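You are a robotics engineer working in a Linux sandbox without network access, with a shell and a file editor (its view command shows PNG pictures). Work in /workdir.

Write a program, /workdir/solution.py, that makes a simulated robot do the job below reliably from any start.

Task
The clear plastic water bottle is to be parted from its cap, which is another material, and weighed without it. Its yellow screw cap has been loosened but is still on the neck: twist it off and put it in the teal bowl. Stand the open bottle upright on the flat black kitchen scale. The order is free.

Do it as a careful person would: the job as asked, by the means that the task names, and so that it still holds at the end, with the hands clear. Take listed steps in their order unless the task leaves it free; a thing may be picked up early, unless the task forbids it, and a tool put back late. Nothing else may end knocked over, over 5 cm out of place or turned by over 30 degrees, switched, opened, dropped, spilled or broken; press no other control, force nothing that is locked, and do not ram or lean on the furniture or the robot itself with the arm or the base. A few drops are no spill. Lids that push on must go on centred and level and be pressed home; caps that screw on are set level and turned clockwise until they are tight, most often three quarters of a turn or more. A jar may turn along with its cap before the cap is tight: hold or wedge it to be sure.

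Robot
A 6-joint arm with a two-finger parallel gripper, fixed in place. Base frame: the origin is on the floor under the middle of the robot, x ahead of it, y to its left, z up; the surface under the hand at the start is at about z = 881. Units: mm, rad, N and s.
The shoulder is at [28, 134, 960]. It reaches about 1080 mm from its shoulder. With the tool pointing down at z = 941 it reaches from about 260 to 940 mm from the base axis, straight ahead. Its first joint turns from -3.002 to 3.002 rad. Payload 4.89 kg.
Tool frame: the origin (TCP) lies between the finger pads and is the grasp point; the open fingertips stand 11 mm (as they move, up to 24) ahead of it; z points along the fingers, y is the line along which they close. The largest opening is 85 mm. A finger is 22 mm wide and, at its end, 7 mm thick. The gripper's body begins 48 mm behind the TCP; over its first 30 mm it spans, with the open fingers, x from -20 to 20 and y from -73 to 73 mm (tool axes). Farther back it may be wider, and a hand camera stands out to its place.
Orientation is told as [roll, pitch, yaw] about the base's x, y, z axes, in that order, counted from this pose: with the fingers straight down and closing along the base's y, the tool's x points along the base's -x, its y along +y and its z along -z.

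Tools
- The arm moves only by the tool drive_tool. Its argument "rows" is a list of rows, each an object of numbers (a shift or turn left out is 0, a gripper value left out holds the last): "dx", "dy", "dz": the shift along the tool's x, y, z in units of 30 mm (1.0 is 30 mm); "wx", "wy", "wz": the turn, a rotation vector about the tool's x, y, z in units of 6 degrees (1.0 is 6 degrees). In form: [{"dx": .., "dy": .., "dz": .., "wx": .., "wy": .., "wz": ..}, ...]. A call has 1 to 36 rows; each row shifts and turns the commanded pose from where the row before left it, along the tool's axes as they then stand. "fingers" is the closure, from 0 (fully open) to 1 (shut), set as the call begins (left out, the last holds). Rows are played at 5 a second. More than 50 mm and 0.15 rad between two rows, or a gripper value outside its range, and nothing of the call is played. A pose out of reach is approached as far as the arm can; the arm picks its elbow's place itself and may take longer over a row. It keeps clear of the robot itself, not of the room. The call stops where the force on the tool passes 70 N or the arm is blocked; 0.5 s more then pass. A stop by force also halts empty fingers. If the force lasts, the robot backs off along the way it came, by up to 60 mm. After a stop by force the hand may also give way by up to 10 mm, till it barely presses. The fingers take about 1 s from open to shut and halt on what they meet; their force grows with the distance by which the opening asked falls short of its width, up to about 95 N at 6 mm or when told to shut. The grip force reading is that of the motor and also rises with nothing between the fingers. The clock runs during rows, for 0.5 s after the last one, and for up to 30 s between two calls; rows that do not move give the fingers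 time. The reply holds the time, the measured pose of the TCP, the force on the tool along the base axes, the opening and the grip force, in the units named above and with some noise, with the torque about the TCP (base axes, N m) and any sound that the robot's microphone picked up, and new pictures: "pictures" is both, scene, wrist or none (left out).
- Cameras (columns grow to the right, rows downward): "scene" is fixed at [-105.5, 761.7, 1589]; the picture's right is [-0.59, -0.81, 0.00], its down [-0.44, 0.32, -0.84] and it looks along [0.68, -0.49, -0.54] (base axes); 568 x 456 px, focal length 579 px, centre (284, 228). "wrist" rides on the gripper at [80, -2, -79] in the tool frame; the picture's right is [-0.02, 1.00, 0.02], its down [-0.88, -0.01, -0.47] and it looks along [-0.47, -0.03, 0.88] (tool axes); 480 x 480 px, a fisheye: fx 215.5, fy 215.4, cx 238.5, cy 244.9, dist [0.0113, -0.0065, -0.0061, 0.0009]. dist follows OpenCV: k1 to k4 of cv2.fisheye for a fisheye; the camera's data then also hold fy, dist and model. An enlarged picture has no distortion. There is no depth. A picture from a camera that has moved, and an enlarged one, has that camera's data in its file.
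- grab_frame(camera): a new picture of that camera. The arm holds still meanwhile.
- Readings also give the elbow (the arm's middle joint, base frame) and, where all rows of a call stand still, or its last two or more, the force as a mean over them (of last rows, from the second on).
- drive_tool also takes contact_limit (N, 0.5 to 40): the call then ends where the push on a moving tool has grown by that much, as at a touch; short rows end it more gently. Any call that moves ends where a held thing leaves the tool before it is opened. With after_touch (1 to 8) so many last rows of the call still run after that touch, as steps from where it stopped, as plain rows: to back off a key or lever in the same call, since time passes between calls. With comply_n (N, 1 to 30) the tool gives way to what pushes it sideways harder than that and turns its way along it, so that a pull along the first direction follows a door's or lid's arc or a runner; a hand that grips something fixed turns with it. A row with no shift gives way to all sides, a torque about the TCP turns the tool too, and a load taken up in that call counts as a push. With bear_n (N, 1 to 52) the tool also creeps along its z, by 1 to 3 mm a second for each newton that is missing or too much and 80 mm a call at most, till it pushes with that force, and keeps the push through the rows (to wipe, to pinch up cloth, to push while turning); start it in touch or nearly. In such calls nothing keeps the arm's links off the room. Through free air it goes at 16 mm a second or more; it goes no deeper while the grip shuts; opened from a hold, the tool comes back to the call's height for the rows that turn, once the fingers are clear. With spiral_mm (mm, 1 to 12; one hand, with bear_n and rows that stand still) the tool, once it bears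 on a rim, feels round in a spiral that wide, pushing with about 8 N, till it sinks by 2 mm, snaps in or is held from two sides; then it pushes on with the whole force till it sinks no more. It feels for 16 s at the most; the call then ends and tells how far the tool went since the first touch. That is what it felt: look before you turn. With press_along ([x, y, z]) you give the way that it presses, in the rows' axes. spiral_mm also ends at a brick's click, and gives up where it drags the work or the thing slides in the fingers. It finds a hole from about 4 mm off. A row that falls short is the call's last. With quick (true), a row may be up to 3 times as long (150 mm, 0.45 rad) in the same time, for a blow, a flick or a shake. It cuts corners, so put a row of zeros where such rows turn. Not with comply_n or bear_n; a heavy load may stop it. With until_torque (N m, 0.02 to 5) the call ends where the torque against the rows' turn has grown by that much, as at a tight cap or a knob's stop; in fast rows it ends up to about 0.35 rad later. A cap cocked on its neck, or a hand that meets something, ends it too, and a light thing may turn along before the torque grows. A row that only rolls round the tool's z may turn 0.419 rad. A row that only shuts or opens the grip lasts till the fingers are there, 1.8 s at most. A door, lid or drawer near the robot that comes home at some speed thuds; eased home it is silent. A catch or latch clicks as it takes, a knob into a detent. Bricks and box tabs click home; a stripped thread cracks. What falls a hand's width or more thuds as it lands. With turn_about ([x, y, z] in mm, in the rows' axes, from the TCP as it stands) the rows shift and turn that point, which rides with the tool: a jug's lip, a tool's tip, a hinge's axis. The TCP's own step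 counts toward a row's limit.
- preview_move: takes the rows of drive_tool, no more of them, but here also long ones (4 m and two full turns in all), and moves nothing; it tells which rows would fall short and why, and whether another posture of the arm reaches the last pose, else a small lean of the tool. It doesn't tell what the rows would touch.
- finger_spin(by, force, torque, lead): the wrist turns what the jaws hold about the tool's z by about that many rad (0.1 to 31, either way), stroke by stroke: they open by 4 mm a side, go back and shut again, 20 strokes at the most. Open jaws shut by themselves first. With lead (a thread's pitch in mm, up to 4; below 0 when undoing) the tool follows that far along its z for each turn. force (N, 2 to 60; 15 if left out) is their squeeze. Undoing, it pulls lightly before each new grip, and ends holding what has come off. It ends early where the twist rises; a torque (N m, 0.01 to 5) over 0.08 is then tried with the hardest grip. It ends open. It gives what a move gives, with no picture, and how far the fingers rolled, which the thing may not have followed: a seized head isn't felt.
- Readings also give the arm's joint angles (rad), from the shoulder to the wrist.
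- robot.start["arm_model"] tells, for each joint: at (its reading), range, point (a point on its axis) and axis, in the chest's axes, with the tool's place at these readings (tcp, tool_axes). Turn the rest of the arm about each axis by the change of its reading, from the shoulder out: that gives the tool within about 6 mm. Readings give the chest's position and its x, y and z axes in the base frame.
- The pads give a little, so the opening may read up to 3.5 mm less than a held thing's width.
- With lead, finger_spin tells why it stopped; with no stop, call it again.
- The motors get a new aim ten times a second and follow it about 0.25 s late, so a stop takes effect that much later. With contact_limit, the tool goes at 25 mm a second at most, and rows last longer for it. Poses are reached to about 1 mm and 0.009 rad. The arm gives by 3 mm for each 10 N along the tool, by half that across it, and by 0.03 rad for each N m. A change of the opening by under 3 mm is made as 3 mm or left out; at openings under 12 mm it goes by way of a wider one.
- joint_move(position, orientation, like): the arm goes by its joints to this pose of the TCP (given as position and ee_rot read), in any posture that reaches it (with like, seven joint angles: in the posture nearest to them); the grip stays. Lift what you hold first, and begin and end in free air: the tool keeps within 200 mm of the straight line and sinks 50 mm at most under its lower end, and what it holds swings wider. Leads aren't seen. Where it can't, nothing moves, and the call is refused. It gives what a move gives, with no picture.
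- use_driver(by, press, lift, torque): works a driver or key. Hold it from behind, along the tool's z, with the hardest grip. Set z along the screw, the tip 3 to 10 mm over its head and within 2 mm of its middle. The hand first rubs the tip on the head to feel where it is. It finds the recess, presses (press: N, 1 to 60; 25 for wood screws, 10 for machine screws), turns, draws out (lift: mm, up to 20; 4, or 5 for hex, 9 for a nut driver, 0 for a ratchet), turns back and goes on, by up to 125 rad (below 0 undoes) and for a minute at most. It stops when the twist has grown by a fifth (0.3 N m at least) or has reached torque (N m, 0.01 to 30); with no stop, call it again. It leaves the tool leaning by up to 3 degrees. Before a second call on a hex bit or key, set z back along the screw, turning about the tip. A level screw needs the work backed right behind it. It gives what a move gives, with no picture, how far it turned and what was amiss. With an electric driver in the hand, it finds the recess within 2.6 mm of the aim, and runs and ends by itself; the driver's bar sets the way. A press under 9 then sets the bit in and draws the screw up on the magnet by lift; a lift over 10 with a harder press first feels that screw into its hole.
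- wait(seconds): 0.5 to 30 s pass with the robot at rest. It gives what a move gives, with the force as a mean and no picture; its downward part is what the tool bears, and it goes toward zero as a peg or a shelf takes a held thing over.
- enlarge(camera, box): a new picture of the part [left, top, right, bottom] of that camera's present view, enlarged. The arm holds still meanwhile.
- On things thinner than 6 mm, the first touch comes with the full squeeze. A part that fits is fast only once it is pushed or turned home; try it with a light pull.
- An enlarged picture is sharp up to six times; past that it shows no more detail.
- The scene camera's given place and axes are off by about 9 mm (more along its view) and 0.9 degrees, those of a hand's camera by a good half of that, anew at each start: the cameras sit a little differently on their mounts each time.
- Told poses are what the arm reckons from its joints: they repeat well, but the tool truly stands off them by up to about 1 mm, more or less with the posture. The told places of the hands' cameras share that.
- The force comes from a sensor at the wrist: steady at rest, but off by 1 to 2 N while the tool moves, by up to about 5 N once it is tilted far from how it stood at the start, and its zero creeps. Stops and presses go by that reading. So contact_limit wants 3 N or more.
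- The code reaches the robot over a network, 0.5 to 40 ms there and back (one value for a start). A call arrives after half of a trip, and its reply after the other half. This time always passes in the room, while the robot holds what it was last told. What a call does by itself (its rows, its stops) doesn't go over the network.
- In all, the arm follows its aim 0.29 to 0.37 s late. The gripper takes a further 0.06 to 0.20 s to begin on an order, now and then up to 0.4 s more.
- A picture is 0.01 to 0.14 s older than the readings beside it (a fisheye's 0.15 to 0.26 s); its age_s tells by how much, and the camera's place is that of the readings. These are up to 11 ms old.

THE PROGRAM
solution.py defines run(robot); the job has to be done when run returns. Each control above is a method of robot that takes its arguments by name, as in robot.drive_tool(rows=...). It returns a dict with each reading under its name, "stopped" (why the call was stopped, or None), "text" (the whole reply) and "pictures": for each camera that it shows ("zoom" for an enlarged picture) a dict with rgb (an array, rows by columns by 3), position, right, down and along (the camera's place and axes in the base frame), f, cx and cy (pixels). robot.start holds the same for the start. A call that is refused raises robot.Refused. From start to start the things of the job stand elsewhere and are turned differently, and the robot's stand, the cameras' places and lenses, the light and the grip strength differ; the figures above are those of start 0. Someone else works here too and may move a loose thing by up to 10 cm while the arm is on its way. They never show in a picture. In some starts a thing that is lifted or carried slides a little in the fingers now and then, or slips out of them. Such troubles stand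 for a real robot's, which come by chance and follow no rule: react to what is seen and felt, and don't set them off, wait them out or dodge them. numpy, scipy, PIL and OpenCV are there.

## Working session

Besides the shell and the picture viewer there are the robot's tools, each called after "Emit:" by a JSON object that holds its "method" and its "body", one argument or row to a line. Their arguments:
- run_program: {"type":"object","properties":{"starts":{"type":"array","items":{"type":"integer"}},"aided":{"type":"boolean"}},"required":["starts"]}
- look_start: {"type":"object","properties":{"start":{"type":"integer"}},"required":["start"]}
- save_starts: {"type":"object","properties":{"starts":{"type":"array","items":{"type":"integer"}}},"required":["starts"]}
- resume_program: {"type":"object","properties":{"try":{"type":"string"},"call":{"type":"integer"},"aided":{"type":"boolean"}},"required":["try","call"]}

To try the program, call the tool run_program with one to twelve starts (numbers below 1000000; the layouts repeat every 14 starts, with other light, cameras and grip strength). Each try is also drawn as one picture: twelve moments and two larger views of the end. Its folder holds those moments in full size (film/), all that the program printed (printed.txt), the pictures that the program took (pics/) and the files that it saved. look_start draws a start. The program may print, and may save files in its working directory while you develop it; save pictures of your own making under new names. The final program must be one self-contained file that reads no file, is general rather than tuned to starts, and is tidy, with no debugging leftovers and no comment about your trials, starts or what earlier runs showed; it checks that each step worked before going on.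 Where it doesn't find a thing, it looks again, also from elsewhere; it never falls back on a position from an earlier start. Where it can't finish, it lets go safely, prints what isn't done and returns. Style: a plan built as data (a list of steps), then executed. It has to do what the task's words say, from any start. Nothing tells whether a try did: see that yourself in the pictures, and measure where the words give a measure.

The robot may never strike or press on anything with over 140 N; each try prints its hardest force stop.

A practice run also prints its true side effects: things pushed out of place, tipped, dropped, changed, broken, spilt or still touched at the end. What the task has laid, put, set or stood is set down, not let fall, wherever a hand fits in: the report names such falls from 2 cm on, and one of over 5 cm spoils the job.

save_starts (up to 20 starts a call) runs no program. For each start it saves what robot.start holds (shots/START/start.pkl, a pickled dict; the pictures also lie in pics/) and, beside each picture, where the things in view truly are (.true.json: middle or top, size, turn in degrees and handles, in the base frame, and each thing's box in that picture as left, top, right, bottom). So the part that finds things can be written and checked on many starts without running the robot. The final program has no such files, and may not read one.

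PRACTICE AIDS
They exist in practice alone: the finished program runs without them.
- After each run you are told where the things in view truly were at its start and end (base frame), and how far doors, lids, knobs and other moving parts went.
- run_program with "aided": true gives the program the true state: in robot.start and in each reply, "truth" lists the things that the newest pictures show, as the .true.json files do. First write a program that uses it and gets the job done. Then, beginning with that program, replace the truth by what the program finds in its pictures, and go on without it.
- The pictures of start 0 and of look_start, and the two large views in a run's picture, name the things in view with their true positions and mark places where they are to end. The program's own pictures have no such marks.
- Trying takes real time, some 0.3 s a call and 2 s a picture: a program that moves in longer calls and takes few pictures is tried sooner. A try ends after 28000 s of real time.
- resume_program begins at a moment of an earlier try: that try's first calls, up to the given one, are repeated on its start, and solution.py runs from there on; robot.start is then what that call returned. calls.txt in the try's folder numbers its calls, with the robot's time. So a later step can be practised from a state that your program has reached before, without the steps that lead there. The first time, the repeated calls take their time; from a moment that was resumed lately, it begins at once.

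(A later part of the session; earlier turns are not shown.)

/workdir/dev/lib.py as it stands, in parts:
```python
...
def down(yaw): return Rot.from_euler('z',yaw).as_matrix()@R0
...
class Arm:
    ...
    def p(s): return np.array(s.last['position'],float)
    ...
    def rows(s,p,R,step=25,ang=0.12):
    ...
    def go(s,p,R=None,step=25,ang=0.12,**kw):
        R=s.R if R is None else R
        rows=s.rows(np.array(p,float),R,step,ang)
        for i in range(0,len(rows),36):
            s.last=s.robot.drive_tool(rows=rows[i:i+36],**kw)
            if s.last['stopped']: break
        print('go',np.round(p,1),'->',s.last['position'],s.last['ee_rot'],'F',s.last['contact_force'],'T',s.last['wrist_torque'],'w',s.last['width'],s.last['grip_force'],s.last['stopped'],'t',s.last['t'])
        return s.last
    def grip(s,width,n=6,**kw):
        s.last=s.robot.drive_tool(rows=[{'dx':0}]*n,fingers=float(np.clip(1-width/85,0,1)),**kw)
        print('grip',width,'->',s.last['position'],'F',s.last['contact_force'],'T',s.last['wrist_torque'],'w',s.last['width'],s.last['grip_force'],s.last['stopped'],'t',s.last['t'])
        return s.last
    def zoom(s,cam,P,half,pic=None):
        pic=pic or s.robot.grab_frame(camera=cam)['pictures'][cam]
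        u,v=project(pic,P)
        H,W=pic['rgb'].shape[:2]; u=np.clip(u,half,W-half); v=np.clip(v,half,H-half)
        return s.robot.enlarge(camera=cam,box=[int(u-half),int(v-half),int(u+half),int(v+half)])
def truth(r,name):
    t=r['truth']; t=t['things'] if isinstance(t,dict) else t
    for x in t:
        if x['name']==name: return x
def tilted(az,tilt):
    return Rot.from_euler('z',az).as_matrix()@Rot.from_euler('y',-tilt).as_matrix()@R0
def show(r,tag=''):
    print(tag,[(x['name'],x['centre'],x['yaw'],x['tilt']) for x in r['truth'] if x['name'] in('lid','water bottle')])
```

View /workdir/dev/o.png

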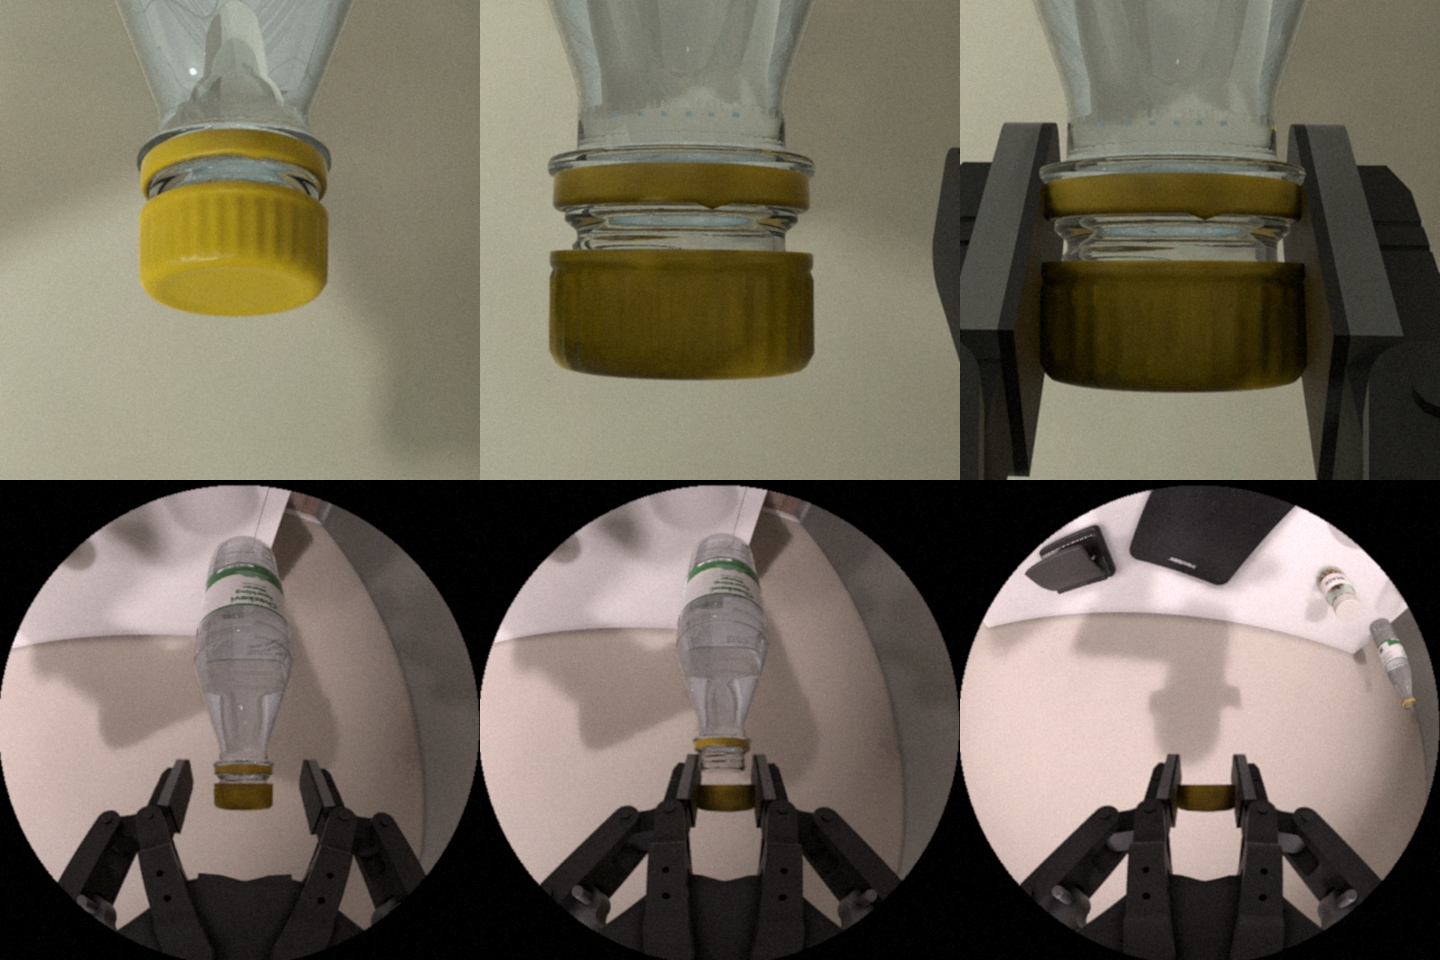

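```bash
cd /workdir; cat dev/lib.py > solution.py; cat >> solution.py <<'E'
def run(robot):
    a=Arm(robot)
    c=np.array(truth(robot.start,'lid')['centre'])
    bowl=np.array(truth(robot.start,'bead bowl')['centre'])
    foot=truth(robot.start,'water bottle')['foot_top_z'][0]
    r=a.go(c+[0,0,70],down(0.2),fingers=0.45)
    r=a.go(c+[0,0,17.5],down(0.2),step=10)
    r=a.go(c+[0,0,17.5],down(0.2),step=10,pictures='wrist'); show(r)
    a.grip(29.5)
    for i in range(3):
        a.go(a.p+[0,0,1.0]); print(robot.wait(seconds=.5)['contact_force']); show(robot.grab_frame(camera='wrist'))
    a.go(c+[0,0,17.5]); a.grip(42)
    show(robot.grab_frame(camera='wrist'))
    r=robot.finger_spin(by=-6.3,lead=-2.7,force=10); print(r['text'].replace('\n','; ')); a.last=r
    show(robot.grab_frame(camera='wrist'))
    a.zoom('wrist',c-[0,0,10],50)
    r=a.go(a.p+[0,0,30],step=5,pictures='wrist'); show(r)
    a.go([bowl[0],bowl[1],a.p[2]],down(0.2))
    a.go([bowl[0],bowl[1],foot+50],down(0.2))
    r=a.go([bowl[0],bowl[1],foot+10],down(0.2),step=2,contact_limit=3,pictures='wrist'); show(r)
    r=a.grip(42,pictures='wrist'); show(r)
    r=a.go(a.p+[0,0,230],pictures='wrist'); show(r)
    # profile: top-down, finger tips ever deeper
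    b=np.array(truth(r,'water bottle')['centre']); top=foot+213
    a.go([b[0],b[1],top+60],fingers=0.3)
    for depth in (5,10,14,18,22,26,30,35,40,45):
        a.go([b[0],b[1],top-depth+22])
        print('DEPTH',depth); a.grip(24,n=5); a.grip(58,n=4)
    show(robot.grab_frame(camera='wrist'))
    a.go([b[0],b[1],top+60])
E
```

```text
(no output)
```

Emit:
{"method": "run_program", "body": {
  "starts": [13],
  "aided": true
}}

```text
start 13: the program ran to its end; ended at 107 s after 59 calls; force stops 0; side effects: none; picture: runs/005_start13/film.png
truly, at the start (base frame, mm): lid middle [579.0, 448.0, 1096.0], turned 18.0 degrees; bead bowl middle [500.0, 298.0, 904.0], turned 146.0 degrees; water bottle middle [579.0, 448.0, 990.0], turned 18.0 degrees; kitchen scale pan top [545.0, 130.0, 901.0], turned -99.0 degrees; stapler arm middle [436.0, -19.0, 924.0], turned to -0.0 degrees (shut 0.0, open 9.0)
truly, at the end (base frame, mm): lid middle [500.0, 299.0, 897.0], turned 15.0 degrees; bead bowl middle [500.0, 298.0, 904.0], turned 147.0 degrees; water bottle middle [578.0, 448.0, 990.0], turned 18.0 degrees; kitchen scale pan top [545.0, 130.0, 901.0], turned -99.0 degrees; jar lid middle [649.0, 363.0, 967.0], turned -84.0 degrees; bead jar middle [649.0, 363.0, 927.0], turned -84.0 degrees; water glass middle [482.0, 547.0, 931.0], turned -53.0 degrees; kitchen scale middle [527.0, 133.0, 892.0], turned -99.0 degrees
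truly, parts that move: stapler arm turns from 0 (shut) to 9 (open) degrees: -0 at the start, -0 to -0 on the way, -0 at the end; kitchen scale tare button slides from 0 (shut) to 2 (open) mm: -0 at the start, -0 to -0 on the way, -0 at the end; left supply cupboard door turns from 0 (shut) to 108 (open) degrees: 0 at the start, 0 to 0 on the way, 0 at the end; hole punch lever turns from 0 (shut) to 16 (open) degrees: -0 at the start, -0 to -0 on the way, -0 at the end
.02] w 58.0 0.0 None t 71.3
DEPTH 18
grip 24 -> [578.0, 447.5, 1099.8] F [-0.2, 1.1, 0.4] T [-0.11, -0.04, 0.01] w 26.5 5.0 None t 73.5
grip 58 -> [578.0, 447.5, 1099.8] F [0.1, 0.5, 0.4] T [-0.08, 0.0, 0.02] w 58.4 0.1 None t 75.6
go [ 578.  448. 1096.] -> [578.6, 448.1, 1095.7] [0.0, -0.003, 0.194] F [0.1, 0.4, 0.6] T [-0.07, 0.0, 0.02] w 58.4 0.0 None t 76.5
DEPTH 22
grip 24 -> [578.6, 448.1, 1095.7] F [-0.1, 0.3, 0.5] T [-0.1, -0.04, 0.04] w 26.9 4.8 None t 78.7
grip 58 -> [578.6, 448.1, 1095.7] F [0.0, 0.1, 0.2] T [-0.02, -0.01, 0.02] w 57.5 0.1 None t 80.8
go [ 578.  448. 1092.] -> [577.1, 447.9, 1092.5] [0.0, -0.003, 0.196] F [-0.1, 0.3, 0.5] T [-0.06, -0.01, 0.01] w 57.5 0.1 None t 81.6
DEPTH 26
grip 24 -> [577.1, 447.8, 1092.5] F [0.0, -0.2, 0.6] T [-0.05, -0.03, 0.0] w 27.1 6.9 None t 83.9
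grip 58 -> [577.2, 447.8, 1092.5] F [0.0, 0.1, 0.4] T [-0.03, -0.01, 0.01] w 58.0 0.1 None t 86.0
go [ 578.  448. 1088.] -> [578.7, 447.8, 1087.6] [0.0, -0.003, 0.194] F [0.0, 0.4, 0.0] T [-0.07, 0.0, 0.03] w 58.0 0.1 None t 86.8
DEPTH 30
grip 24 -> [578.5, 447.9, 1087.9] F [0.0, -0.1, 0.2] T [-0.04, -0.04, 0.01] w 28.8 10.0 None t 89.1
grip 58 -> [578.5, 447.9, 1087.9] F [-0.2, 0.1, -0.3] T [-0.02, -0.04, 0.03] w 58.4 0.1 None t 90.9
go [ 578.  448. 1083.] -> [577.1, 448.0, 1082.7] [0.0, -0.003, 0.194] F [0.3, 0.0, 0.1] T [-0.02, 0.04, 0.03] w 58.4 0.1 None t 91.8
DEPTH 35
grip 24 -> [577.7, 448.5, 1082.9] F [0.3, 0.0, 0.0] T [0.02, 0.04, 0.02] w 32.0 17.2 None t 93.8
grip 58 -> [577.7, 448.5, 1082.9] F [0.2, 0.3, 0.1] T [-0.05, 0.03, 0.01] w 57.5 0.2 None t 95.7
go [ 578.  448. 1078.] -> [578.5, 448.0, 1077.9] [0.004, -0.003, 0.193] F [0.1, -0.1, 0.4] T [0.01, 0.01, 0.03] w 57.5 0.0 None t 96.5
DEPTH 40
grip 24 -> [578.5, 448.1, 1078.0] F [0.0, 0.5, 0.7] T [-0.05, -0.02, 0.01] w 35.2 20.5 None t 98.8
grip 58 -> [578.1, 447.7, 1078.0] F [0.1, 0.0, 0.2] T [0.01, 0.01, 0.02] w 58.0 0.0 None t 100.9
go [ 578.  448. 1073.] -> [578.1, 447.5, 1072.5] [0.002, -0.003, 0.193] F [-0.1, 0.2, 0.7] T [-0.03, -0.01, 0.02] w 58.0 0.1 None t 101.7
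DEPTH 45
grip 24 -> [578.1, 447.5, 1072.6] F [-0.1, 0.0, 0.5] T [-0.02, -0.1, 0.04] w 38.4 20.8 None t 103.8
grip 58 -> [578.1, 447.5, 1072.6] F [0.2, 0.0, 0.7] T [-0.01, 0.03, 0.02] w 58.4 0.2 None t 105.6
 [('lid', [500.0, 299.0, 897.0], 15.0, 0), ('water bottle', [578.0, 448.0, 990.0], 18.0, 0)]
go [ 578.  448. 1156.] -> [577.7, 448.4, 1155.7] [0.002, -0.003, 0.193] F [0.3, 0.2, -0.2] T [-0.02, 0.04, 0.0] w 58.4 0.1 None t 107.1
```

```bash
cd /workdir; cat runs/005_start13/printed.txt | grep -v "^grip 58" | cut -c1-330
```

```text
go [ 579.  448. 1166.] -> [578.8, 448.7, 1166.5] [0.005, 0.0, 0.197] F [-0.2, 0.4, 0.2] T [-0.06, -0.02, 0.01] w 47.1 0.0 None t 5.2
go [ 579.   448.  1113.5] -> [579.1, 447.5, 1114.2] [0.0, -0.002, 0.204] F [-0.2, 0.2, 0.4] T [-0.05, -0.04, 0.02] w 47.1 0.0 None t 7.0
go [ 579.   448.  1113.5] -> [578.9, 447.6, 1113.2] [0.0, -0.002, 0.204] F [-0.2, 0.2, 0.5] T [-0.04, -0.04, 0.01] w 47.1 0.1 None t 7.9
 [('lid', [579.0, 448.0, 1096.0], 18.0, 0), ('water bottle', [579.0, 448.0, 990.0], 18.0, 0)]
grip 29.5 -> [579.1, 447.7, 1113.0] F [0.3, 0.0, 0.4] T [0.0, -0.01, 0.04] w 31.3 3.7 None t 14.6
go [ 579.1  447.7 1114. ] -> [579.2, 447.5, 1115.5] [-0.005, 0.005, 0.202] F [-0.6, 0.0, 0.0] T [-0.02, -0.08, 0.01] w 31.3 3.8 None t 16.3
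[-0.5, 0.4, -0.1]
 [('lid', [579.0, 448.0, 1099.0], 18.0, 0), ('water bottle', [579.0, 448.0, 990.0], 18.0, 0)]
go [ 579.2  447.5 1116.5] -> [579.2, 447.5, 1115.4] [-0.005, 0.005, 0.202] F [-0.2, 0.1, -0.1] T [-0.02, -0.03, 0.01] w 31.3 4.0 None t 19.1
[-0.4, 0.2, 0.0]
 [('lid', [579.0, 448.0, 1099.0], 18.0, 0), ('water bottle', [579.0, 448.0, 990.0], 18.0, 0)]
go [ 579.2  447.5 1116.4] -> [579.4, 447.5, 1116.5] [-0.005, 0.005, 0.202] F [0.2, 0.2, -0.2] T [-0.03, 0.03, 0.01] w 31.3 3.7 None t 21.0
[0.3, 0.3, -0.2]
 [('lid', [579.0, 448.0, 1100.0], 18.0, 0), ('water bottle', [579.0, 448.0, 990.0], 18.0, 0)]
go [ 579.   448.  1113.5] -> [578.6, 448.1, 1113.5] [-0.005, 0.005, 0.202] F [0.5, 0.1, 0.1] T [-0.03, 0.08, 0.01] w 31.3 3.6 None t 22.9
grip 42 -> [578.6, 448.1, 1113.5] F [0.4, 0.0, 0.2] T [-0.01, 0.06, 0.01] w 42.1 0.0 None t 25.2
 [('lid', [578.0, 448.0, 1096.0], 18.0, 0), ('water bottle', [578.0, 448.0, 990.0], 18.0, 0)]
t: 34.4; position: [579.3, 448.1, 1119.5]; ee_rot: [0.005, 0.002, -3.121]; contact_force: [-0.2, -0.1, 0.1]; wrist_torque: [0.01, -0.03, 0.0]; width: 31.3; grip_force: 20.6; joint angles: [0.517, 0.442, 0.0, 1.086, 1.527, 1.576, -2.646]; elbow: [214.1, 96.0, 1343.8]; chest position: [-0.2, -0.0, 959.7]; chest axes: [[1.0, 0.0, 0
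 [('lid', [578.0, 448.0, 1102.0], -173.0, 1), ('water bottle', [578.0, 448.0, 990.0], 18.0, 0)]
go [ 579.3  448.1 1149.5] -> [579.2, 447.9, 1149.5] [0.005, 0.002, -3.121] F [-0.3, 0.0, -0.6] T [-0.02, -0.03, 0.01] w 31.3 20.7 None t 36.3
 [('lid', [578.0, 448.0, 1132.0], -173.0, 1), ('water bottle', [578.0, 448.0, 990.0], 18.0, 0)]
go [ 500.   298.  1149.5] -> [500.5, 298.0, 1149.8] [0.002, 0.006, 0.204] F [0.1, 1.1, 0.5] T [-0.17, 0.0, 0.0] w 31.3 21.3 None t 42.0
go [500. 298. 933.] -> [501.4, 298.3, 933.3] [0.0, -0.005, 0.204] F [0.0, 0.4, 0.4] T [-0.06, 0.0, 0.01] w 31.3 20.8 None t 44.4
go [500. 298. 893.] -> [500.3, 298.1, 913.9] [0.0, -0.003, 0.194] F [0.2, 0.3, 0.8] T [-0.03, 0.03, 0.02] w 31.3 20.9 stopped in row 13: the force on the tool changed by as much as was asked; the commanded pose now lies on the row's line, as far along as the tool got t 47.6
 [('lid', [500.0, 298.0, 897.0], 15.0, 1), ('water bottle', [578.0, 448.0, 990.0], 18.0, 0)]
grip 42 -> [500.3, 298.1, 913.8] F [0.0, 0.3, -0.1] T [-0.03, 0.02, 0.02] w 41.6 0.2 None t 49.8
 [('lid', [500.0, 299.0, 897.0], 15.0, 0), ('water bottle', [578.0, 448.0, 990.0], 18.0, 0)]
go [ 500.3  298.1 1143.8] -> [500.1, 298.2, 1143.5] [0.0, -0.005, 0.196] F [0.3, 0.3, 0.1] T [-0.04, 0.03, 0.0] w 42.3 0.1 None t 52.5
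 [('lid', [500.0, 299.0, 897.0], 15.0, 0), ('water bottle', [578.0, 448.0, 990.0], 18.0, 0)]
go [ 578.  448. 1156.] -> [578.4, 448.1, 1155.6] [0.0, -0.003, 0.196] F [-0.3, -0.1, 0.1] T [-0.01, -0.05, 0.02] w 59.6 0.1 None t 54.7
go [ 578.  448. 1113.] -> [577.8, 447.3, 1113.5] [0.0, -0.003, 0.196] F [-0.3, 0.1, 0.3] T [-0.02, -0.02, 0.01] w 59.6 0.0 None t 55.8
DEPTH 5
grip 24 -> [577.8, 447.4, 1113.5] F [-0.4, 0.7, 0.3] T [-0.04, -0.04, 0.0] w 25.5 4.5 None t 58.0
go [ 578.  448. 1108.] -> [578.5, 448.3, 1108.2] [0.0, -0.003, 0.194] F [0.1, 0.5, 0.5] T [-0.08, 0.02, 0.02] w 57.5 0.1 None t 61.0
DEPTH 10
grip 24 -> [578.5, 448.2, 1108.3] F [0.0, 0.1, 0.4] T [-0.08, 0.01, 0.01] w 25.5 4.3 None t 63.2
go [ 578.  448. 1104.] -> [578.0, 448.7, 1103.8] [0.0, -0.003, 0.194] F [-0.5, 0.3, 0.1] T [-0.03, -0.06, 0.02] w 57.5 0.0 None t 66.1
DEPTH 14
grip 24 -> [577.9, 448.7, 1103.8] F [0.0, -0.2, 0.2] T [-0.03, -0.01, 0.01] w 26.0 4.6 None t 68.4
go [ 578.  448. 1100.] -> [578.1, 447.4, 1099.7] [0.002, -0.003, 0.194] F [0.3, 0.7, 0.3] T [-0.1, 0.03, 0.02] w 58.0 0.0 None t 71.3
DEPTH 18
grip 24 -> [578.0, 447.5, 1099.8] F [-0.2, 1.1, 0.4] T [-0.11, -0.04, 0.01] w 26.5 5.0 None t 73.5
go [ 578.  448. 1096.] -> [578.6, 448.1, 1095.7] [0.0, -0.003, 0.194] F [0.1, 0.4, 0.6] T [-0.07, 0.0, 0.02] w 58.4 0.0 None t 76.5
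DEPTH 22
grip 24 -> [578.6, 448.1, 1095.7] F [-0.1, 0.3, 0.5] T [-0.1, -0.04, 0.04] w 26.9 4.8 None t 78.7
go [ 578.  448. 1092.] -> [577.1, 447.9, 1092.5] [0.0, -0.003, 0.196] F [-0.1, 0.3, 0.5] T [-0.06, -0.01, 0.01] w 57.5 0.1 None t 81.6
DEPTH 26
grip 24 -> [577.1, 447.8, 1092.5] F [0.0, -0.2, 0.6] T [-0.05, -0.03, 0.0] w 27.1 6.9 None t 83.9
go [ 578.  448. 1088.] -> [578.7, 447.8, 1087.6] [0.0, -0.003, 0.194] F [0.0, 0.4, 0.0] T [-0.07, 0.0, 0.03] w 58.0 0.1 None t 86.8
DEPTH 30
grip 24 -> [578.5, 447.9, 1087.9] F [0.0, -0.1, 0.2] T [-0.04, -0.04, 0.01] w 28.8 10.0 None t 89.1
go [ 578.  448. 1083.] -> [577.1, 448.0, 1082.7] [0.0, -0.003, 0.194] F [0.3, 0.0, 0.1] T [-0.02, 0.04, 0.03] w 58.4 0.1 None t 91.8
DEPTH 35
grip 24 -> [577.7, 448.5, 1082.9] F [0.3, 0.0, 0.0] T [0.02, 0.04, 0.02] w 32.0 17.2 None t 93.8
go [ 578.  448. 1078.] -> [578.5, 448.0, 1077.9] [0.004, -0.003, 0.193] F [0.1, -0.1, 0.4] T [0.01, 0.01, 0.03] w 57.5 0.0 None t 96.5
DEPTH 40
grip 24 -> [578.5, 448.1, 1078.0] F [0.0, 0.5, 0.7] T [-0.05, -0.02, 0.01] w 35.2 20.5 None t 98.8
go [ 578.  448. 1073.] -> [578.1, 447.5, 1072.5] [0.002, -0.003, 0.193] F [-0.1, 0.2, 0.7] T [-0.03, -0.01, 0.02] w 58.0 0.1 None t 101.7
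DEPTH 45
grip 24 -> [578.1, 447.5, 1072.6] F [-0.1, 0.0, 0.5] T [-0.02, -0.1, 0.04] w 38.4 20.8 None t 103.8
 [('lid', [500.0, 299.0, 897.0], 15.0, 0), ('water bottle', [578.0, 448.0, 990.0], 18.0, 0)]
go [ 578.  448. 1156.] -> [577.7, 448.4, 1155.7] [0.002, -0.003, 0.193] F [0.3, 0.2, -0.2] T [-0.02, 0.04, 0.0] w 58.4 0.1 None t 107.1
```

```bash
cd /workdir
cat dev/lib.py > solution.py; cat >> solution.py <<'E'
UP=np.array([0,0,1.])
def swing(a,c,off,az0,az1,tilt,rise=0,**kw):
    n=int(np.ceil(abs(az1-az0)/0.07)); rows=[]
    Rp=tilted(az0,tilt); pp=c-Rp@off
    for i in range(1,n+1):
        R=tilted(az0+(az1-az0)*i/n,tilt); p=c-R@off+UP*rise*i/n
        d=Rp.T@(p-pp)/30; w=np.degrees(Rot.from_matrix(Rp.T@R).as_rotvec())/6
        rows.append(dict(zip(['dx','dy','dz','wx','wy','wz'],map(float,[*d,*w])))); Rp,pp=R,p
    if kw.pop('pre',0): print(a.robot.preview_move(rows=rows))
    r=a.last=a.robot.drive_tool(rows=rows,**kw)
    print('swing',r['position'],r['ee_rot'],r['contact_force'],r['width'],r['grip_force'],r['stopped'],'REACH' if 'reach' in r['text'] else '')
    return r
def see(robot,tag):
    r=robot.grab_frame(camera='wrist'); r2=robot.grab_frame(camera='scene')
    T={x['name']:x for x in r['truth']+r2['truth']}
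    see.T.update(T)
    print('SEE',tag,r['t'] if 't' in r else '',[(n,x.get('centre',x.get('top')),x['yaw'],x.get('tilt')) for n,x in T.items() if n in('lid','water bottle','bead bowl','kitchen scale pan')])
    return see.T
see.T={}
def run(robot):
    a=Arm(robot)
    T=see(robot,'start')
    foot=T['water bottle']['foot_top_z'][0]
    n=np.radians(-42) if T['kitchen scale pan']['top'][1]<-100 else 0.
    tilt=np.radians(35); off=np.array([0,0,12.]); A0,A1=n-0.45,n+0.6
    R=tilted(A0,tilt)
    for k in range(3):
        c=np.array(T['lid']['centre']); a.go(c-R@off-70*R[:,2],R,fingers=0.38); T=see(robot,'pre')
        if np.linalg.norm(c-T['lid']['centre'])<2: break
    a.go(c-R@off,R,step=10); T=see(robot,'at')
    for k in range(3):
        a.grip(28,n=4); swing(a,c,off,A0,A1,tilt,pre=k==0)
        if k<2: a.grip(42,n=3); swing(a,c,off,A1,A0,tilt)
    T=see(robot,'twisted')
    a.go(a.p+30*UP,step=5); T=see(robot,'lifted')
    b=np.array(T['bead bowl']['centre'])
    a.go([b[0],b[1],foot+260],down(n)); T=see(robot,'over bowl')
    b=np.array(T['bead bowl']['centre'])
    a.go([b[0],b[1],foot+55],down(n)); a.go([b[0],b[1],foot+15],down(n),step=2,contact_limit=3); see(robot,'down')
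    a.grip(42,n=3); a.go(a.p+230*UP); T=see(robot,'cap done')
    R=tilted(n+0.2,tilt); off=np.array([4,0,22.])
    for k in range(3):
        c=np.array(T['water bottle']['centre']); c[2]=foot+188; a.go(c-R@off-80*R[:,2],R,fingers=0.38); T=see(robot,'pre')
        if np.linalg.norm(c[:2]-T['water bottle']['centre'][:2])<2: break
    a.go(c-R@off,R,step=10); print(robot.wait(seconds=.5)['contact_force'])
    a.grip(14,n=6); see(robot,'gripped')
    a.go(a.p+12*UP,step=4); print(robot.wait(seconds=.5)['contact_force']); see(robot,'up12')
    a.go(a.p+105*UP,step=12); T=see(robot,'up')
    q=np.array(T['kitchen scale pan']['top'])+188*UP-R@off
    p0=a.p
    for f in (1/3,2/3,1):
        a.go([*(p0+(q-p0)*f)[:2],p0[2]],R,step=15); T=see(robot,'carry')
    q=np.array(T['kitchen scale pan']['top'])+188*UP-R@off
    a.go(q+25*UP,R,step=15); a.go(q-8*UP,R,step=2,contact_limit=4); print(robot.wait(seconds=.5)['contact_force']); see(robot,'set')
    a.grip(55); a.go(a.p-90*R[:,2],step=12); see(robot,'end')
E
```

```text
(no output)
```

Emit:
{"method": "run_program", "body": {
  "starts": [9,2],
  "aided": true
}}

```text
start 9: the program ran to its end; ended at 83 s after 68 calls; force stops 0; side effects: none; picture: runs/006_start9/film.png
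truly, at the start (base frame, mm): lid middle [712.0, 556.0, 1088.0], turned -54.0 degrees; bead bowl middle [476.0, 403.0, 895.0], turned -172.0 degrees; water bottle middle [712.0, 556.0, 981.0], turned -54.0 degrees; kitchen scale pan top [570.0, 158.0, 893.0], turned -91.0 degrees
truly, at the end (base frame, mm): lid middle [475.0, 404.0, 888.0], turned 90.0 degrees; bead bowl middle [476.0, 404.0, 895.0], turned -172.0 degrees; water bottle middle [569.0, 158.0, 999.0], turned 123.0 degrees; kitchen scale pan top [570.0, 158.0, 893.0], turned -91.0 degrees; kitchen scale tare button middle [465.0, 105.0, 894.0], slid to -0.0 (shut 0.0, open 2.0); stapler arm middle [474.0, 17.0, 916.0], turned to -0.0 degrees (shut 0.0, open 9.0); kitchen scale middle [552.0, 158.0, 884.0], turned -91.0 degrees; stapler middle [472.0, 18.0, 891.0], turned -6.0 degrees; jar lid middle [664.0, 352.0, 959.0], turned -45.0 degrees; hole punch lever middle [651.0, -52.0, 933.0], turned to -0.0 degrees (shut 0.0, open 16.0); bead jar middle [664.0, 352.0, 919.0], turned -45.0 degrees; hole punch middle [660.0, -47.0, 894.0], turned -62.0 degrees
truly, parts that move: kitchen scale tare button slides from 0 (shut) to 2 (open) mm: -0 at the start, -0 to -0 on the way, -0 at the end; stapler arm turns from 0 (shut) to 9 (open) degrees: -0 at the start, -0 to -0 on the way, -0 at the end; left supply cupboard door turns from 0 (shut) to 108 (open) degrees: 0 at the start, 0 to 0 on the way, 0 at the end; hole punch lever turns from 0 (shut) to 16 (open) degrees: -0 at the start, -0 to -0 on the way, -0 at the end
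2] -> [704.3, 554.6, 1199.7] [0.0, -0.615, 0.197] F [-1.6, -0.2, -4.3] T [0.03, -0.1, -0.03] w 26.8 62.4 None t 62.9
SEE up  [('lid', [475.0, 404.0, 888.0], 90.0, 0), ('bead bowl', [476.0, 404.0, 895.0], -172.0, 0), ('water bottle', [713.0, 557.0, 1097.0], 123.0, 0), ('kitchen scale pan', [570.0, 158.0, 893.0], -91.0, None)]
go [ 656.5  421.8 1199.7] -> [656.3, 421.5, 1199.8] [0.0, -0.615, 0.197] F [-0.9, -0.2, -4.5] T [0.03, -0.03, -0.02] w 26.8 62.7 None t 65.6
SEE carry  [('lid', [475.0, 404.0, 888.0], 90.0, 0), ('bead bowl', [476.0, 404.0, 895.0], -172.0, 0), ('water bottle', [665.0, 423.0, 1097.0], 123.0, 0), ('kitchen scale pan', [570.0, 158.0, 893.0], -91.0, None)]
go [ 608.7  289.  1199.7] -> [608.1, 289.0, 1200.0] [-0.003, -0.608, 0.202] F [-0.9, 0.9, -4.5] T [-0.09, -0.04, -0.09] w 26.8 62.5 None t 68.3
SEE carry  [('lid', [475.0, 404.0, 888.0], 90.0, 0), ('bead bowl', [476.0, 404.0, 895.0], -172.0, 0), ('water bottle', [617.0, 290.0, 1097.0], 123.0, 1), ('kitchen scale pan', [570.0, 158.0, 893.0], -91.0, None)]
go [ 560.8  156.1 1199.7] -> [562.0, 155.6, 1198.8] [0.004, -0.611, 0.197] F [-1.4, 0.4, -4.4] T [-0.02, -0.09, -0.06] w 26.8 62.2 None t 71.3
SEE carry  [('lid', [475.0, 404.0, 888.0], 90.0, 0), ('bead bowl', [476.0, 404.0, 895.0], -172.0, 0), ('water bottle', [571.0, 158.0, 1096.0], 123.0, 0), ('kitchen scale pan', [570.0, 158.0, 893.0], -91.0, None)]
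go [ 560.8  156.1 1126.3] -> [560.9, 156.0, 1126.7] [-0.003, -0.608, 0.202] F [-1.2, 0.2, -3.4] T [-0.02, 0.02, -0.02] w 26.8 62.6 None t 73.0
go [ 560.8  156.1 1093.3] -> [560.7, 155.9, 1101.9] [0.003, -0.613, 0.197] F [-1.5, -0.8, -1.7] T [0.09, -0.06, 0.05] w 26.8 62.7 stopped in row 16: the force on the tool changed by as much as was asked; the commanded pose now lies on the row's line, as far along as the tool got t 76.7
[-1.4, -0.9, -2.0]
SEE set  [('lid', [475.0, 404.0, 888.0], 90.0, 0), ('bead bowl', [476.0, 404.0, 895.0], -172.0, 0), ('water bottle', [570.0, 158.0, 999.0], 123.0, 0), ('kitchen scale pan', [570.0, 158.0, 893.0], -91.0, None)]
grip 55 -> [560.7, 156.0, 1101.9] F [-0.8, -0.9, 1.3] T [0.11, 0.01, 0.06] w 55.2 0.0 None t 80.4
go [ 510.1  145.7 1175.6] -> [509.7, 145.4, 1174.9] [0.003, -0.613, 0.197] F [-0.4, -0.2, 0.3] T [0.04, -0.03, 0.0] w 55.2 0.1 None t 82.7
SEE end  [('lid', [475.0, 404.0, 888.0], 90.0, 0), ('bead bowl', [476.0, 404.0, 895.0], -172.0, 0), ('water bottle', [569.0, 158.0, 999.0], 123.0, 0), ('kitchen scale pan', [570.0, 158.0, 893.0], -91.0, None)]

start 2: the program ran to its end; ended at 78 s after 68 calls; force stops 0; side effects: none; picture: runs/006_start2/film.png
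truly, at the start (base frame, mm): lid middle [729.0, 431.0, 1095.0], turned -76.0 degrees; bead bowl middle [535.0, 348.0, 903.0], turned -77.0 degrees; water bottle middle [729.0, 431.0, 989.0], turned -76.0 degrees; kitchen scale pan top [541.0, 145.0, 900.0], turned -101.0 degrees; kitchen scale tare button middle [428.0, 112.0, 901.0], slid to -0.0 (shut 0.0, open 2.0)
truly, at the end (base frame, mm): lid middle [532.0, 344.0, 896.0], turned 86.0 degrees; bead bowl middle [535.0, 348.0, 903.0], turned -77.0 degrees; water bottle middle [539.0, 144.0, 1007.0], turned 107.0 degrees; kitchen scale tare button middle [428.0, 112.0, 901.0], slid to -0.0 (shut 0.0, open 2.0); kitchen scale middle [523.0, 149.0, 891.0], turned -101.0 degrees; stapler arm middle [450.0, -7.0, 923.0], turned to -0.0 degrees (shut 0.0, open 9.0); stapler middle [448.0, -7.0, 898.0], turned -2.0 degrees; hole punch lever middle [659.0, -35.0, 940.0], turned to -0.0 degrees (shut 0.0, open 16.0); jar lid middle [691.0, 349.0, 966.0], turned -115.0 degrees; hole punch middle [666.0, -27.0, 901.0], turned -41.0 degrees; bead jar middle [691.0, 349.0, 926.0], turned -115.0 degrees; water glass middle [486.0, 490.0, 930.0], turned -27.0 degrees
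truly, parts that move: kitchen scale tare button slides from 0 (shut) to 2 (open) mm: -0 at the start, -0 to -0 on the way, -0 at the end; stapler arm turns from 0 (shut) to 9 (open) degrees: -0 at the start, -0 to -0 on the way, -0 at the end; hole punch lever turns from 0 (shut) to 16 (open) degrees: -0 at the start, -0 to -0 on the way, -0 at the end; left supply cupboard door turns from 0 (shut) to 108 (open) degrees: 0 at the start, 0 to 0 on the way, 0 at the end
, 900.0], -101.0, None)]
go [ 720.1  429.2 1206.4] -> [719.7, 428.4, 1206.8] [0.005, -0.609, 0.201] F [-1.4, 1.1, -5.4] T [-0.18, -0.12, -0.15] w 27.2 68.6 None t 60.7
SEE up  [('lid', [532.0, 344.0, 896.0], 86.0, 0), ('bead bowl', [535.0, 348.0, 903.0], -77.0, 0), ('water bottle', [728.0, 430.0, 1106.0], 102.0, 0), ('kitchen scale pan', [541.0, 145.0, 900.0], -101.0, None)]
go [ 657.1  333.3 1206.8] -> [657.3, 333.7, 1206.9] [-0.004, -0.609, 0.197] F [-1.5, 1.0, -5.4] T [-0.16, -0.11, -0.14] w 27.2 68.1 None t 63.0
SEE carry  [('lid', [532.0, 344.0, 896.0], 86.0, 0), ('bead bowl', [535.0, 348.0, 903.0], -77.0, 0), ('water bottle', [666.0, 335.0, 1104.0], 104.0, 1), ('kitchen scale pan', [541.0, 145.0, 900.0], -101.0, None)]
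go [ 594.5  238.2 1206.8] -> [594.4, 238.4, 1206.2] [0.003, -0.618, 0.203] F [-1.7, 0.9, -5.7] T [-0.16, -0.15, -0.15] w 27.2 68.8 None t 65.2
SEE carry  [('lid', [532.0, 344.0, 896.0], 86.0, 0), ('bead bowl', [535.0, 348.0, 903.0], -77.0, 0), ('water bottle', [603.0, 240.0, 1103.0], 105.0, 0), ('kitchen scale pan', [541.0, 145.0, 900.0], -101.0, None)]
go [ 531.8  143.1 1206.8] -> [530.9, 143.0, 1206.7] [0.002, -0.606, 0.197] F [-2.2, 0.8, -5.7] T [-0.13, -0.22, -0.15] w 27.2 69.2 None t 67.5
SEE carry  [('lid', [532.0, 344.0, 896.0], 86.0, 0), ('bead bowl', [535.0, 348.0, 903.0], -77.0, 0), ('water bottle', [539.0, 145.0, 1104.0], 105.0, 1), ('kitchen scale pan', [541.0, 145.0, 900.0], -101.0, None)]
go [ 531.8  143.1 1133.3] -> [532.8, 143.6, 1132.8] [-0.004, -0.615, 0.199] F [-1.5, 1.0, -4.6] T [-0.14, -0.04, -0.13] w 26.8 68.6 None t 69.2
go [ 531.8  143.1 1100.3] -> [531.4, 143.0, 1110.9] [-0.002, -0.618, 0.199] F [-1.8, 0.9, -3.8] T [-0.14, -0.22, -0.16] w 26.8 69.0 stopped in row 15: the force on the tool changed by as much as was asked; the commanded pose now lies on the row's line, as far along as the tool got t 72.7
[-1.4, 0.7, -3.5]
SEE set  [('lid', [532.0, 344.0, 896.0], 86.0, 0), ('bead bowl', [535.0, 348.0, 903.0], -77.0, 0), ('water bottle', [541.0, 145.0, 1007.0], 107.0, 1), ('kitchen scale pan', [541.0, 145.0, 900.0], -101.0, None)]
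grip 55 -> [531.8, 143.0, 1111.1] F [-2.1, 1.4, -0.7] T [-0.2, -0.24, -0.18] w 55.2 0.0 None t 76.0
go [ 481.2  132.7 1184.8] -> [481.0, 132.9, 1184.2] [0.0, -0.613, 0.197] F [-1.5, 1.2, -0.7] T [-0.17, -0.16, -0.17] w 55.2 0.0 None t 78.2
SEE end  [('lid', [532.0, 344.0, 896.0], 86.0, 0), ('bead bowl', [535.0, 348.0, 903.0], -77.0, 0), ('water bottle', [539.0, 144.0, 1007.0], 107.0, 0)]
```

```bash
cd /workdir; cat runs/006_start9/printed.txt | sed -e "s/('bead bowl'[^)]*)//; s/('kitchen scale pan'[^)]*)//" | head -32 | cut -c1-260; grep -n "strokes\|come off" runs/005_start13/printed.txt | cut -c250-
```

```text
SEE start  [('lid', [712.0, 556.0, 1088.0], -54.0, 0), , ('water bottle', [712.0, 556.0, 981.0], -54.0, 0), ]
go [ 669.6  576.5 1155.2] -> [669.4, 576.2, 1154.4] [-0.005, -0.609, -0.45] F [0.4, 0.4, 0.1] T [-0.04, 0.03, -0.06] w 53.2 0.0 None t 5.1
SEE pre  [('lid', [712.0, 556.0, 1088.0], -54.0, 0), , ('water bottle', [712.0, 556.0, 981.0], -54.0, 0), ]
go [ 705.8  559.  1097.8] -> [706.4, 559.1, 1098.3] [0.007, -0.609, -0.456] F [0.4, 0.9, 0.7] T [-0.07, 0.08, -0.07] w 53.2 0.0 None t 7.2
SEE at  [('lid', [712.0, 556.0, 1088.0], -54.0, 0), , ('water bottle', [712.0, 556.0, 981.0], -54.0, 0), ]
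grip 28 -> [706.2, 558.8, 1098.4] F [-0.4, 0.7, 0.3] T [-0.12, 0.04, -0.1] w 31.2 17.6 None t 9.3
{'stopped': None, 'text': 'every row is in reach', 'every row is in reach': '', 'truth': [{'name': 'lid', 'centre': [712.0, 556.0, 1088.0], 'size': [32.0, 32.0, 13.0], 'yaw': -54.0, 'tilt': 0, 'foot_top_z': [1081.0, 1094.0]}, {'name': 'bead bowl', 'centre': [4
swing [706.8, 552.4, 1098.2] [0.009, -0.614, 0.593] [-2.0, 0.0, 0.3] 31.2 17.9 None 
grip 42 -> [706.4, 551.7, 1098.3] F [-2.0, -0.4, 0.1] T [0.06, -0.21, -0.07] w 42.4 0.1 None t 14.7
swing [705.8, 558.6, 1097.8] [0.007, -0.614, -0.452] [-0.5, -0.5, 0.4] 42.4 0.1 None 
grip 28 -> [705.8, 558.8, 1097.9] F [-0.2, 0.4, 0.5] T [0.03, -0.03, 0.04] w 31.2 17.5 None t 20.1
swing [706.1, 552.2, 1097.9] [-0.001, -0.614, 0.602] [-1.4, -0.8, 0.3] 31.2 17.5 None 
grip 42 -> [706.0, 552.2, 1097.9] F [-2.2, -1.0, 0.9] T [0.08, -0.19, -0.04] w 42.4 0.1 None t 25.2
swing [705.3, 558.8, 1097.8] [0.005, -0.613, -0.449] [-0.1, 0.7, 0.0] 42.4 0.1 None 
grip 28 -> [705.2, 559.1, 1098.0] F [0.0, 1.3, 0.5] T [-0.05, -0.01, -0.06] w 31.6 17.6 None t 30.8
swing [705.8, 551.8, 1097.9] [0.0, -0.613, 0.602] [-1.2, -0.6, 0.7] 31.6 17.4 None 
SEE twisted  [('lid', [712.0, 557.0, 1088.0], 125.0, 0), , ('water bottle', [713.0, 556.0, 981.0], 122.0, 0), ]
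go [ 705.8  551.8 1127.9] -> [705.8, 551.7, 1128.4] [-0.002, -0.615, 0.604] F [-2.3, -0.2, 0.5] T [0.01, -0.23, -0.11] w 31.6 17.9 None t 36.4
SEE lifted  [('lid', [712.0, 557.0, 1118.0], 125.0, 0), , ('water bottle', [713.0, 556.0, 981.0], 123.0, 0), ]
go [ 476.  403. 1135.] -> [475.4, 403.0, 1135.8] [-0.002, 0.0, -0.002] F [0.5, 0.0, -0.2] T [-0.01, 0.09, -0.01] w 31.6 17.5 None t 39.3
SEE over bowl  [('lid', [476.0, 403.0, 1123.0], 91.0, 35), , ('water bottle', [713.0, 556.0, 981.0], 123.0, 0), ]
go [476. 403. 930.] -> [476.5, 403.4, 929.9] [-0.004, 0.0, -0.002] F [-0.2, 0.3, 0.3] T [-0.05, -0.04, 0.0] w 31.6 17.5 None t 41.8
go [476. 403. 890.] -> [476.5, 403.6, 908.8] [-0.004, 0.0, -0.002] F [1.1, 0.4, 1.4] T [-0.04, 0.11, 0.0] w 31.6 17.1 stopped in row 13: the force on the tool changed by as much as was asked; the commanded pose now lies on the row's line, as far along as the t
SEE down  [('lid', [477.0, 404.0, 896.0], 91.0, 35), , ('water bottle', [713.0, 556.0, 981.0], 123.0, 0), ]
grip 42 -> [476.5, 403.5, 908.8] F [1.2, 0.2, 0.5] T [-0.02, 0.15, 0.01] w 42.4 0.1 None t 46.7
go [ 476.5  403.5 1138.8] -> [476.2, 403.7, 1139.1] [0.005, 0.002, -0.002] F [0.5, 0.7, 0.1] T [-0.12, 0.07, -0.02] w 42.4 0.0 None t 49.4
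SEE cap done  [('lid', [475.0, 404.0, 888.0], 90.0, 0), , ('water bottle', [713.0, 556.0, 981.0], 123.0, 0), ]
go [ 658.9  545.  1148.8] -> [658.7, 545.6, 1148.1] [-0.002, -0.607, 0.208] F [-1.6, -0.1, 1.0] T [0.01, -0.13, -0.03] w 52.4 0.1 None t 52.1
SEE pre  [('lid', [475.0, 404.0, 888.0], 90.0, 0), , ('water bottle', [713.0, 556.0, 981.0], 123.0, 0), ]
go [ 703.8  554.1 1083.3] -> [704.3, 553.9, 1083.7] [0.0, -0.618, 0.197] F [-2.5, -0.9, 0.1] T [0.12, -0.27, 0.04] w 52.4 0.2 None t 54.4
[-2.2, -0.5, 0.5]
grip 14 -> [704.0, 553.9, 1083.9] F [-2.2, -1.2, 0.5] T [0.16, -0.23, 0.03] w 26.8 62.8 None t 58.1
214.1, 96.0, 1343.8]; chest position: [-0.2, -0.0, 959.7]; chest axes: [[1.0, 0.0, 0.0], [0.0, 1.0, 0.0], [0.0, 0.0, 1.0]]; fingers rolled: -2.967; strokes: 2; stopped: it has come off its thread and is still held
```

```bash
cd /workdir; cp solution.py dev/aided1.py; cat dev/lib.py > solution.py; cat >> solution.py <<'E'
def st(robot,tag):
    r=robot.grab_frame(camera='wrist'); w=robot.wait(seconds=.5)
    print(tag,[(x['centre'],x['yaw'],x['tilt']) for x in r['truth'] if x['name'] in('lid','water bottle')],w['position'],w['ee_rot'][2],'F',w['contact_force'],'T',w['wrist_torque'],w['width'],w['grip_force'])
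def run(robot):
    a=Arm(robot)
    c=np.array(truth(robot.start,'lid')['centre'])
    r=a.go(c+[0,0,70],down(-0.6),fingers=0.45)
    r=a.go(c+[0,0,17.5],down(-0.6),step=10)
    a.grip(28); st(robot,'gripped')
    for i in range(4):
        r=a.last=robot.drive_tool(rows=[{'wz':-1.0}]*5); st(robot,'roll')
        if 'sound' in r['text']: print(r['text'])
    a.grip(42); a.go(c+[0,0,17.5],down(-0.6)); st(robot,'back')
    r=robot.finger_spin(by=-6.3,lead=-2.7,force=10); print(r['text'].split('\n')[-3:]); a.last=r
    st(robot,'spun')
    r=a.go(a.p+[0,0,30],step=5); st(robot,'lifted')
E
```

```text
(no output)
```

Emit:
{"method": "run_program", "body": {
  "starts": [13],
  "aided": true
}}

```text
start 13: the program ran to its end; ended at 47 s after 27 calls; force stops 0; side effects: water bottle/cap is still touched; picture: runs/007_start13/film.png
truly, at the start (base frame, mm): lid middle [579.0, 448.0, 1096.0], turned 18.0 degrees; bead bowl middle [500.0, 298.0, 904.0], turned 146.0 degrees; water bottle middle [579.0, 448.0, 990.0], turned 18.0 degrees; kitchen scale pan top [545.0, 130.0, 901.0], turned -99.0 degrees; stapler arm middle [436.0, -19.0, 924.0], turned to -0.0 degrees (shut 0.0, open 9.0)
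truly, at the end (base frame, mm): lid middle [579.0, 448.0, 1132.0], turned -3.0 degrees; bead bowl middle [500.0, 298.0, 904.0], turned 146.0 degrees; water bottle middle [579.0, 447.0, 990.0], turned -6.0 degrees; kitchen scale pan top [545.0, 130.0, 901.0], turned -99.0 degrees; jar lid middle [649.0, 363.0, 967.0], turned -84.0 degrees; bead jar middle [649.0, 363.0, 927.0], turned -84.0 degrees; water glass middle [482.0, 547.0, 931.0], turned -53.0 degrees; kitchen scale middle [527.0, 133.0, 892.0], turned -99.0 degrees
truly, parts that move: stapler arm turns from 0 (shut) to 9 (open) degrees: -0 at the start, -0 to -0 on the way, -0 at the end; kitchen scale tare button slides from 0 (shut) to 2 (open) mm: -0 at the start, -0 to -0 on the way, -0 at the end
go [ 579.  448. 1166.] -> [579.5, 448.4, 1166.8] [0.004, 0.0, -0.597] F [-0.3, 0.5, 0.0] T [-0.07, -0.03, 0.0] w 47.1 0.0 None t 5.1
go [ 579.   448.  1113.5] -> [579.3, 447.8, 1113.4] [-0.007, 0.004, -0.605] F [0.0, 0.4, 0.5] T [-0.07, -0.01, 0.01] w 47.1 0.0 None t 6.9
grip 28 -> [579.4, 447.9, 1113.5] F [0.3, 0.7, 0.6] T [-0.06, -0.02, 0.02] w 31.3 4.9 None t 13.6
gripped [([579.0, 448.0, 1096.0], 18.0, 0), ([579.0, 448.0, 990.0], 18.0, 0)] [579.4, 447.9, 1113.5] -0.605 F [0.4, 0.4, 0.8] T [-0.02, 0.0, 0.01] 31.3 5.2
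roll [([579.0, 448.0, 1096.0], 48.0, 0), ([579.0, 448.0, 990.0], 45.0, 0)] [579.4, 447.7, 1113.5] -0.082 F [-0.3, -0.1, 0.3] T [0.0, -0.04, 0.0] 31.3 5.7
roll [([579.0, 448.0, 1096.0], 78.0, 0), ([579.0, 448.0, 990.0], 75.0, 0)] [579.3, 447.7, 1113.4] 0.443 F [0.2, 0.0, 0.2] T [-0.01, -0.02, 0.02] 31.3 4.7
roll [([579.0, 448.0, 1096.0], 108.0, 0), ([579.0, 448.0, 990.0], 105.0, 0)] [579.3, 447.7, 1113.4] 0.965 F [0.1, 0.1, 0.3] T [-0.03, 0.02, 0.02] 31.3 4.9
roll [([579.0, 448.0, 1096.0], 137.0, 0), ([579.0, 448.0, 990.0], 134.0, 0)] [579.4, 447.6, 1113.4] 1.49 F [0.4, -0.2, -0.2] T [-0.04, 0.01, -0.01] 31.3 5.2
grip 42 -> [579.4, 447.7, 1113.4] F [0.2, 0.2, 0.2] T [-0.03, 0.05, 0.01] w 41.6 0.1 None t 27.7
go [ 579.   448.  1113.5] -> [579.4, 447.7, 1113.4] [-0.002, 0.002, -0.598] F [0.0, -0.2, 0.7] T [0.02, -0.01, 0.02] w 41.6 0.0 None t 31.9
back [([579.0, 448.0, 1096.0], 137.0, 0), ([579.0, 448.0, 990.0], 134.0, 0)] [579.4, 447.7, 1113.4] -0.598 F [-0.1, -0.1, 0.8] T [0.01, -0.02, 0.02] 41.6 0.1
['fingers rolled: -3.84', 'strokes: 2', 'stopped: it has come off its thread and is still held']
spun [([579.0, 448.0, 1102.0], -3.0, 0), ([579.0, 447.0, 990.0], -6.0, 0)] [580.0, 447.4, 1118.7] -3.04 F [-0.1, 0.3, 0.0] T [-0.04, -0.01, -0.01] 31.5 20.9
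go [ 580.   447.4 1148.6] -> [579.8, 447.4, 1148.9] [0.003, 0.0, -3.04] F [0.2, 0.3, -0.5] T [-0.05, 0.03, 0.0] w 31.5 20.8 None t 45.7
lifted [([579.0, 448.0, 1132.0], -3.0, 0), ([579.0, 447.0, 990.0], -6.0, 0)] [579.9, 447.5, 1148.9] -3.04 F [0.1, 0.6, -0.4] T [-0.08, 0.02, 0.01] 31.5 20.3
```

```bash
cd /workdir; cat dev/lib.py > solution.py; cat >> solution.py <<'E'
LOG=open('log.txt','w')
def print(*a):
    LOG.write(' '.join(map(str,a))+'\n'); LOG.flush()
def st(robot,tag):
    r=robot.grab_frame(camera='wrist'); w=robot.wait(seconds=.5)
    print(tag,[(x['centre'],x['yaw'],x['tilt']) for x in r['truth'] if x['name'] in('lid','water bottle')],w['position'],w['ee_rot'][2],'F',w['contact_force'],'Tz',w['wrist_torque'][2],w['width'],w['grip_force'])
def snd(r):
    for l in r['text'].split('\n'):
        if not any(l.startswith(k) for k in('t:','position','ee_rot','contact_f','wrist_t','width','grip_f','joint','elbow','chest')): print('   >',l)
def run(robot):
    a=Arm(robot)
    c=np.array(truth(robot.start,'lid')['centre'])
    r=a.go(c+[0,0,70],down(-0.6),fingers=0.45)
    r=a.go(c+[0,0,17.5],down(-0.6),step=10)
    a.grip(27); st(robot,'gripped')
    if robot.start['position'][1]<0:
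        for f in (5,10,15,20):
            snd(robot.drive_tool(rows=[{'wz':0}]*8,bear_n=f))
            r=a.last=robot.drive_tool(rows=[{'wz':-1.0}]*6,bear_n=f); st(robot,f'roll {f}'); snd(r)
    for i in range(14):
        r=a.last=robot.drive_tool(rows=[{'dz':-0.5/30}]); snd(r); st(robot,'pull')
    r=a.go(a.p+[0,0,30],step=5); st(robot,'lifted')
E
```

```text
(no output)
```

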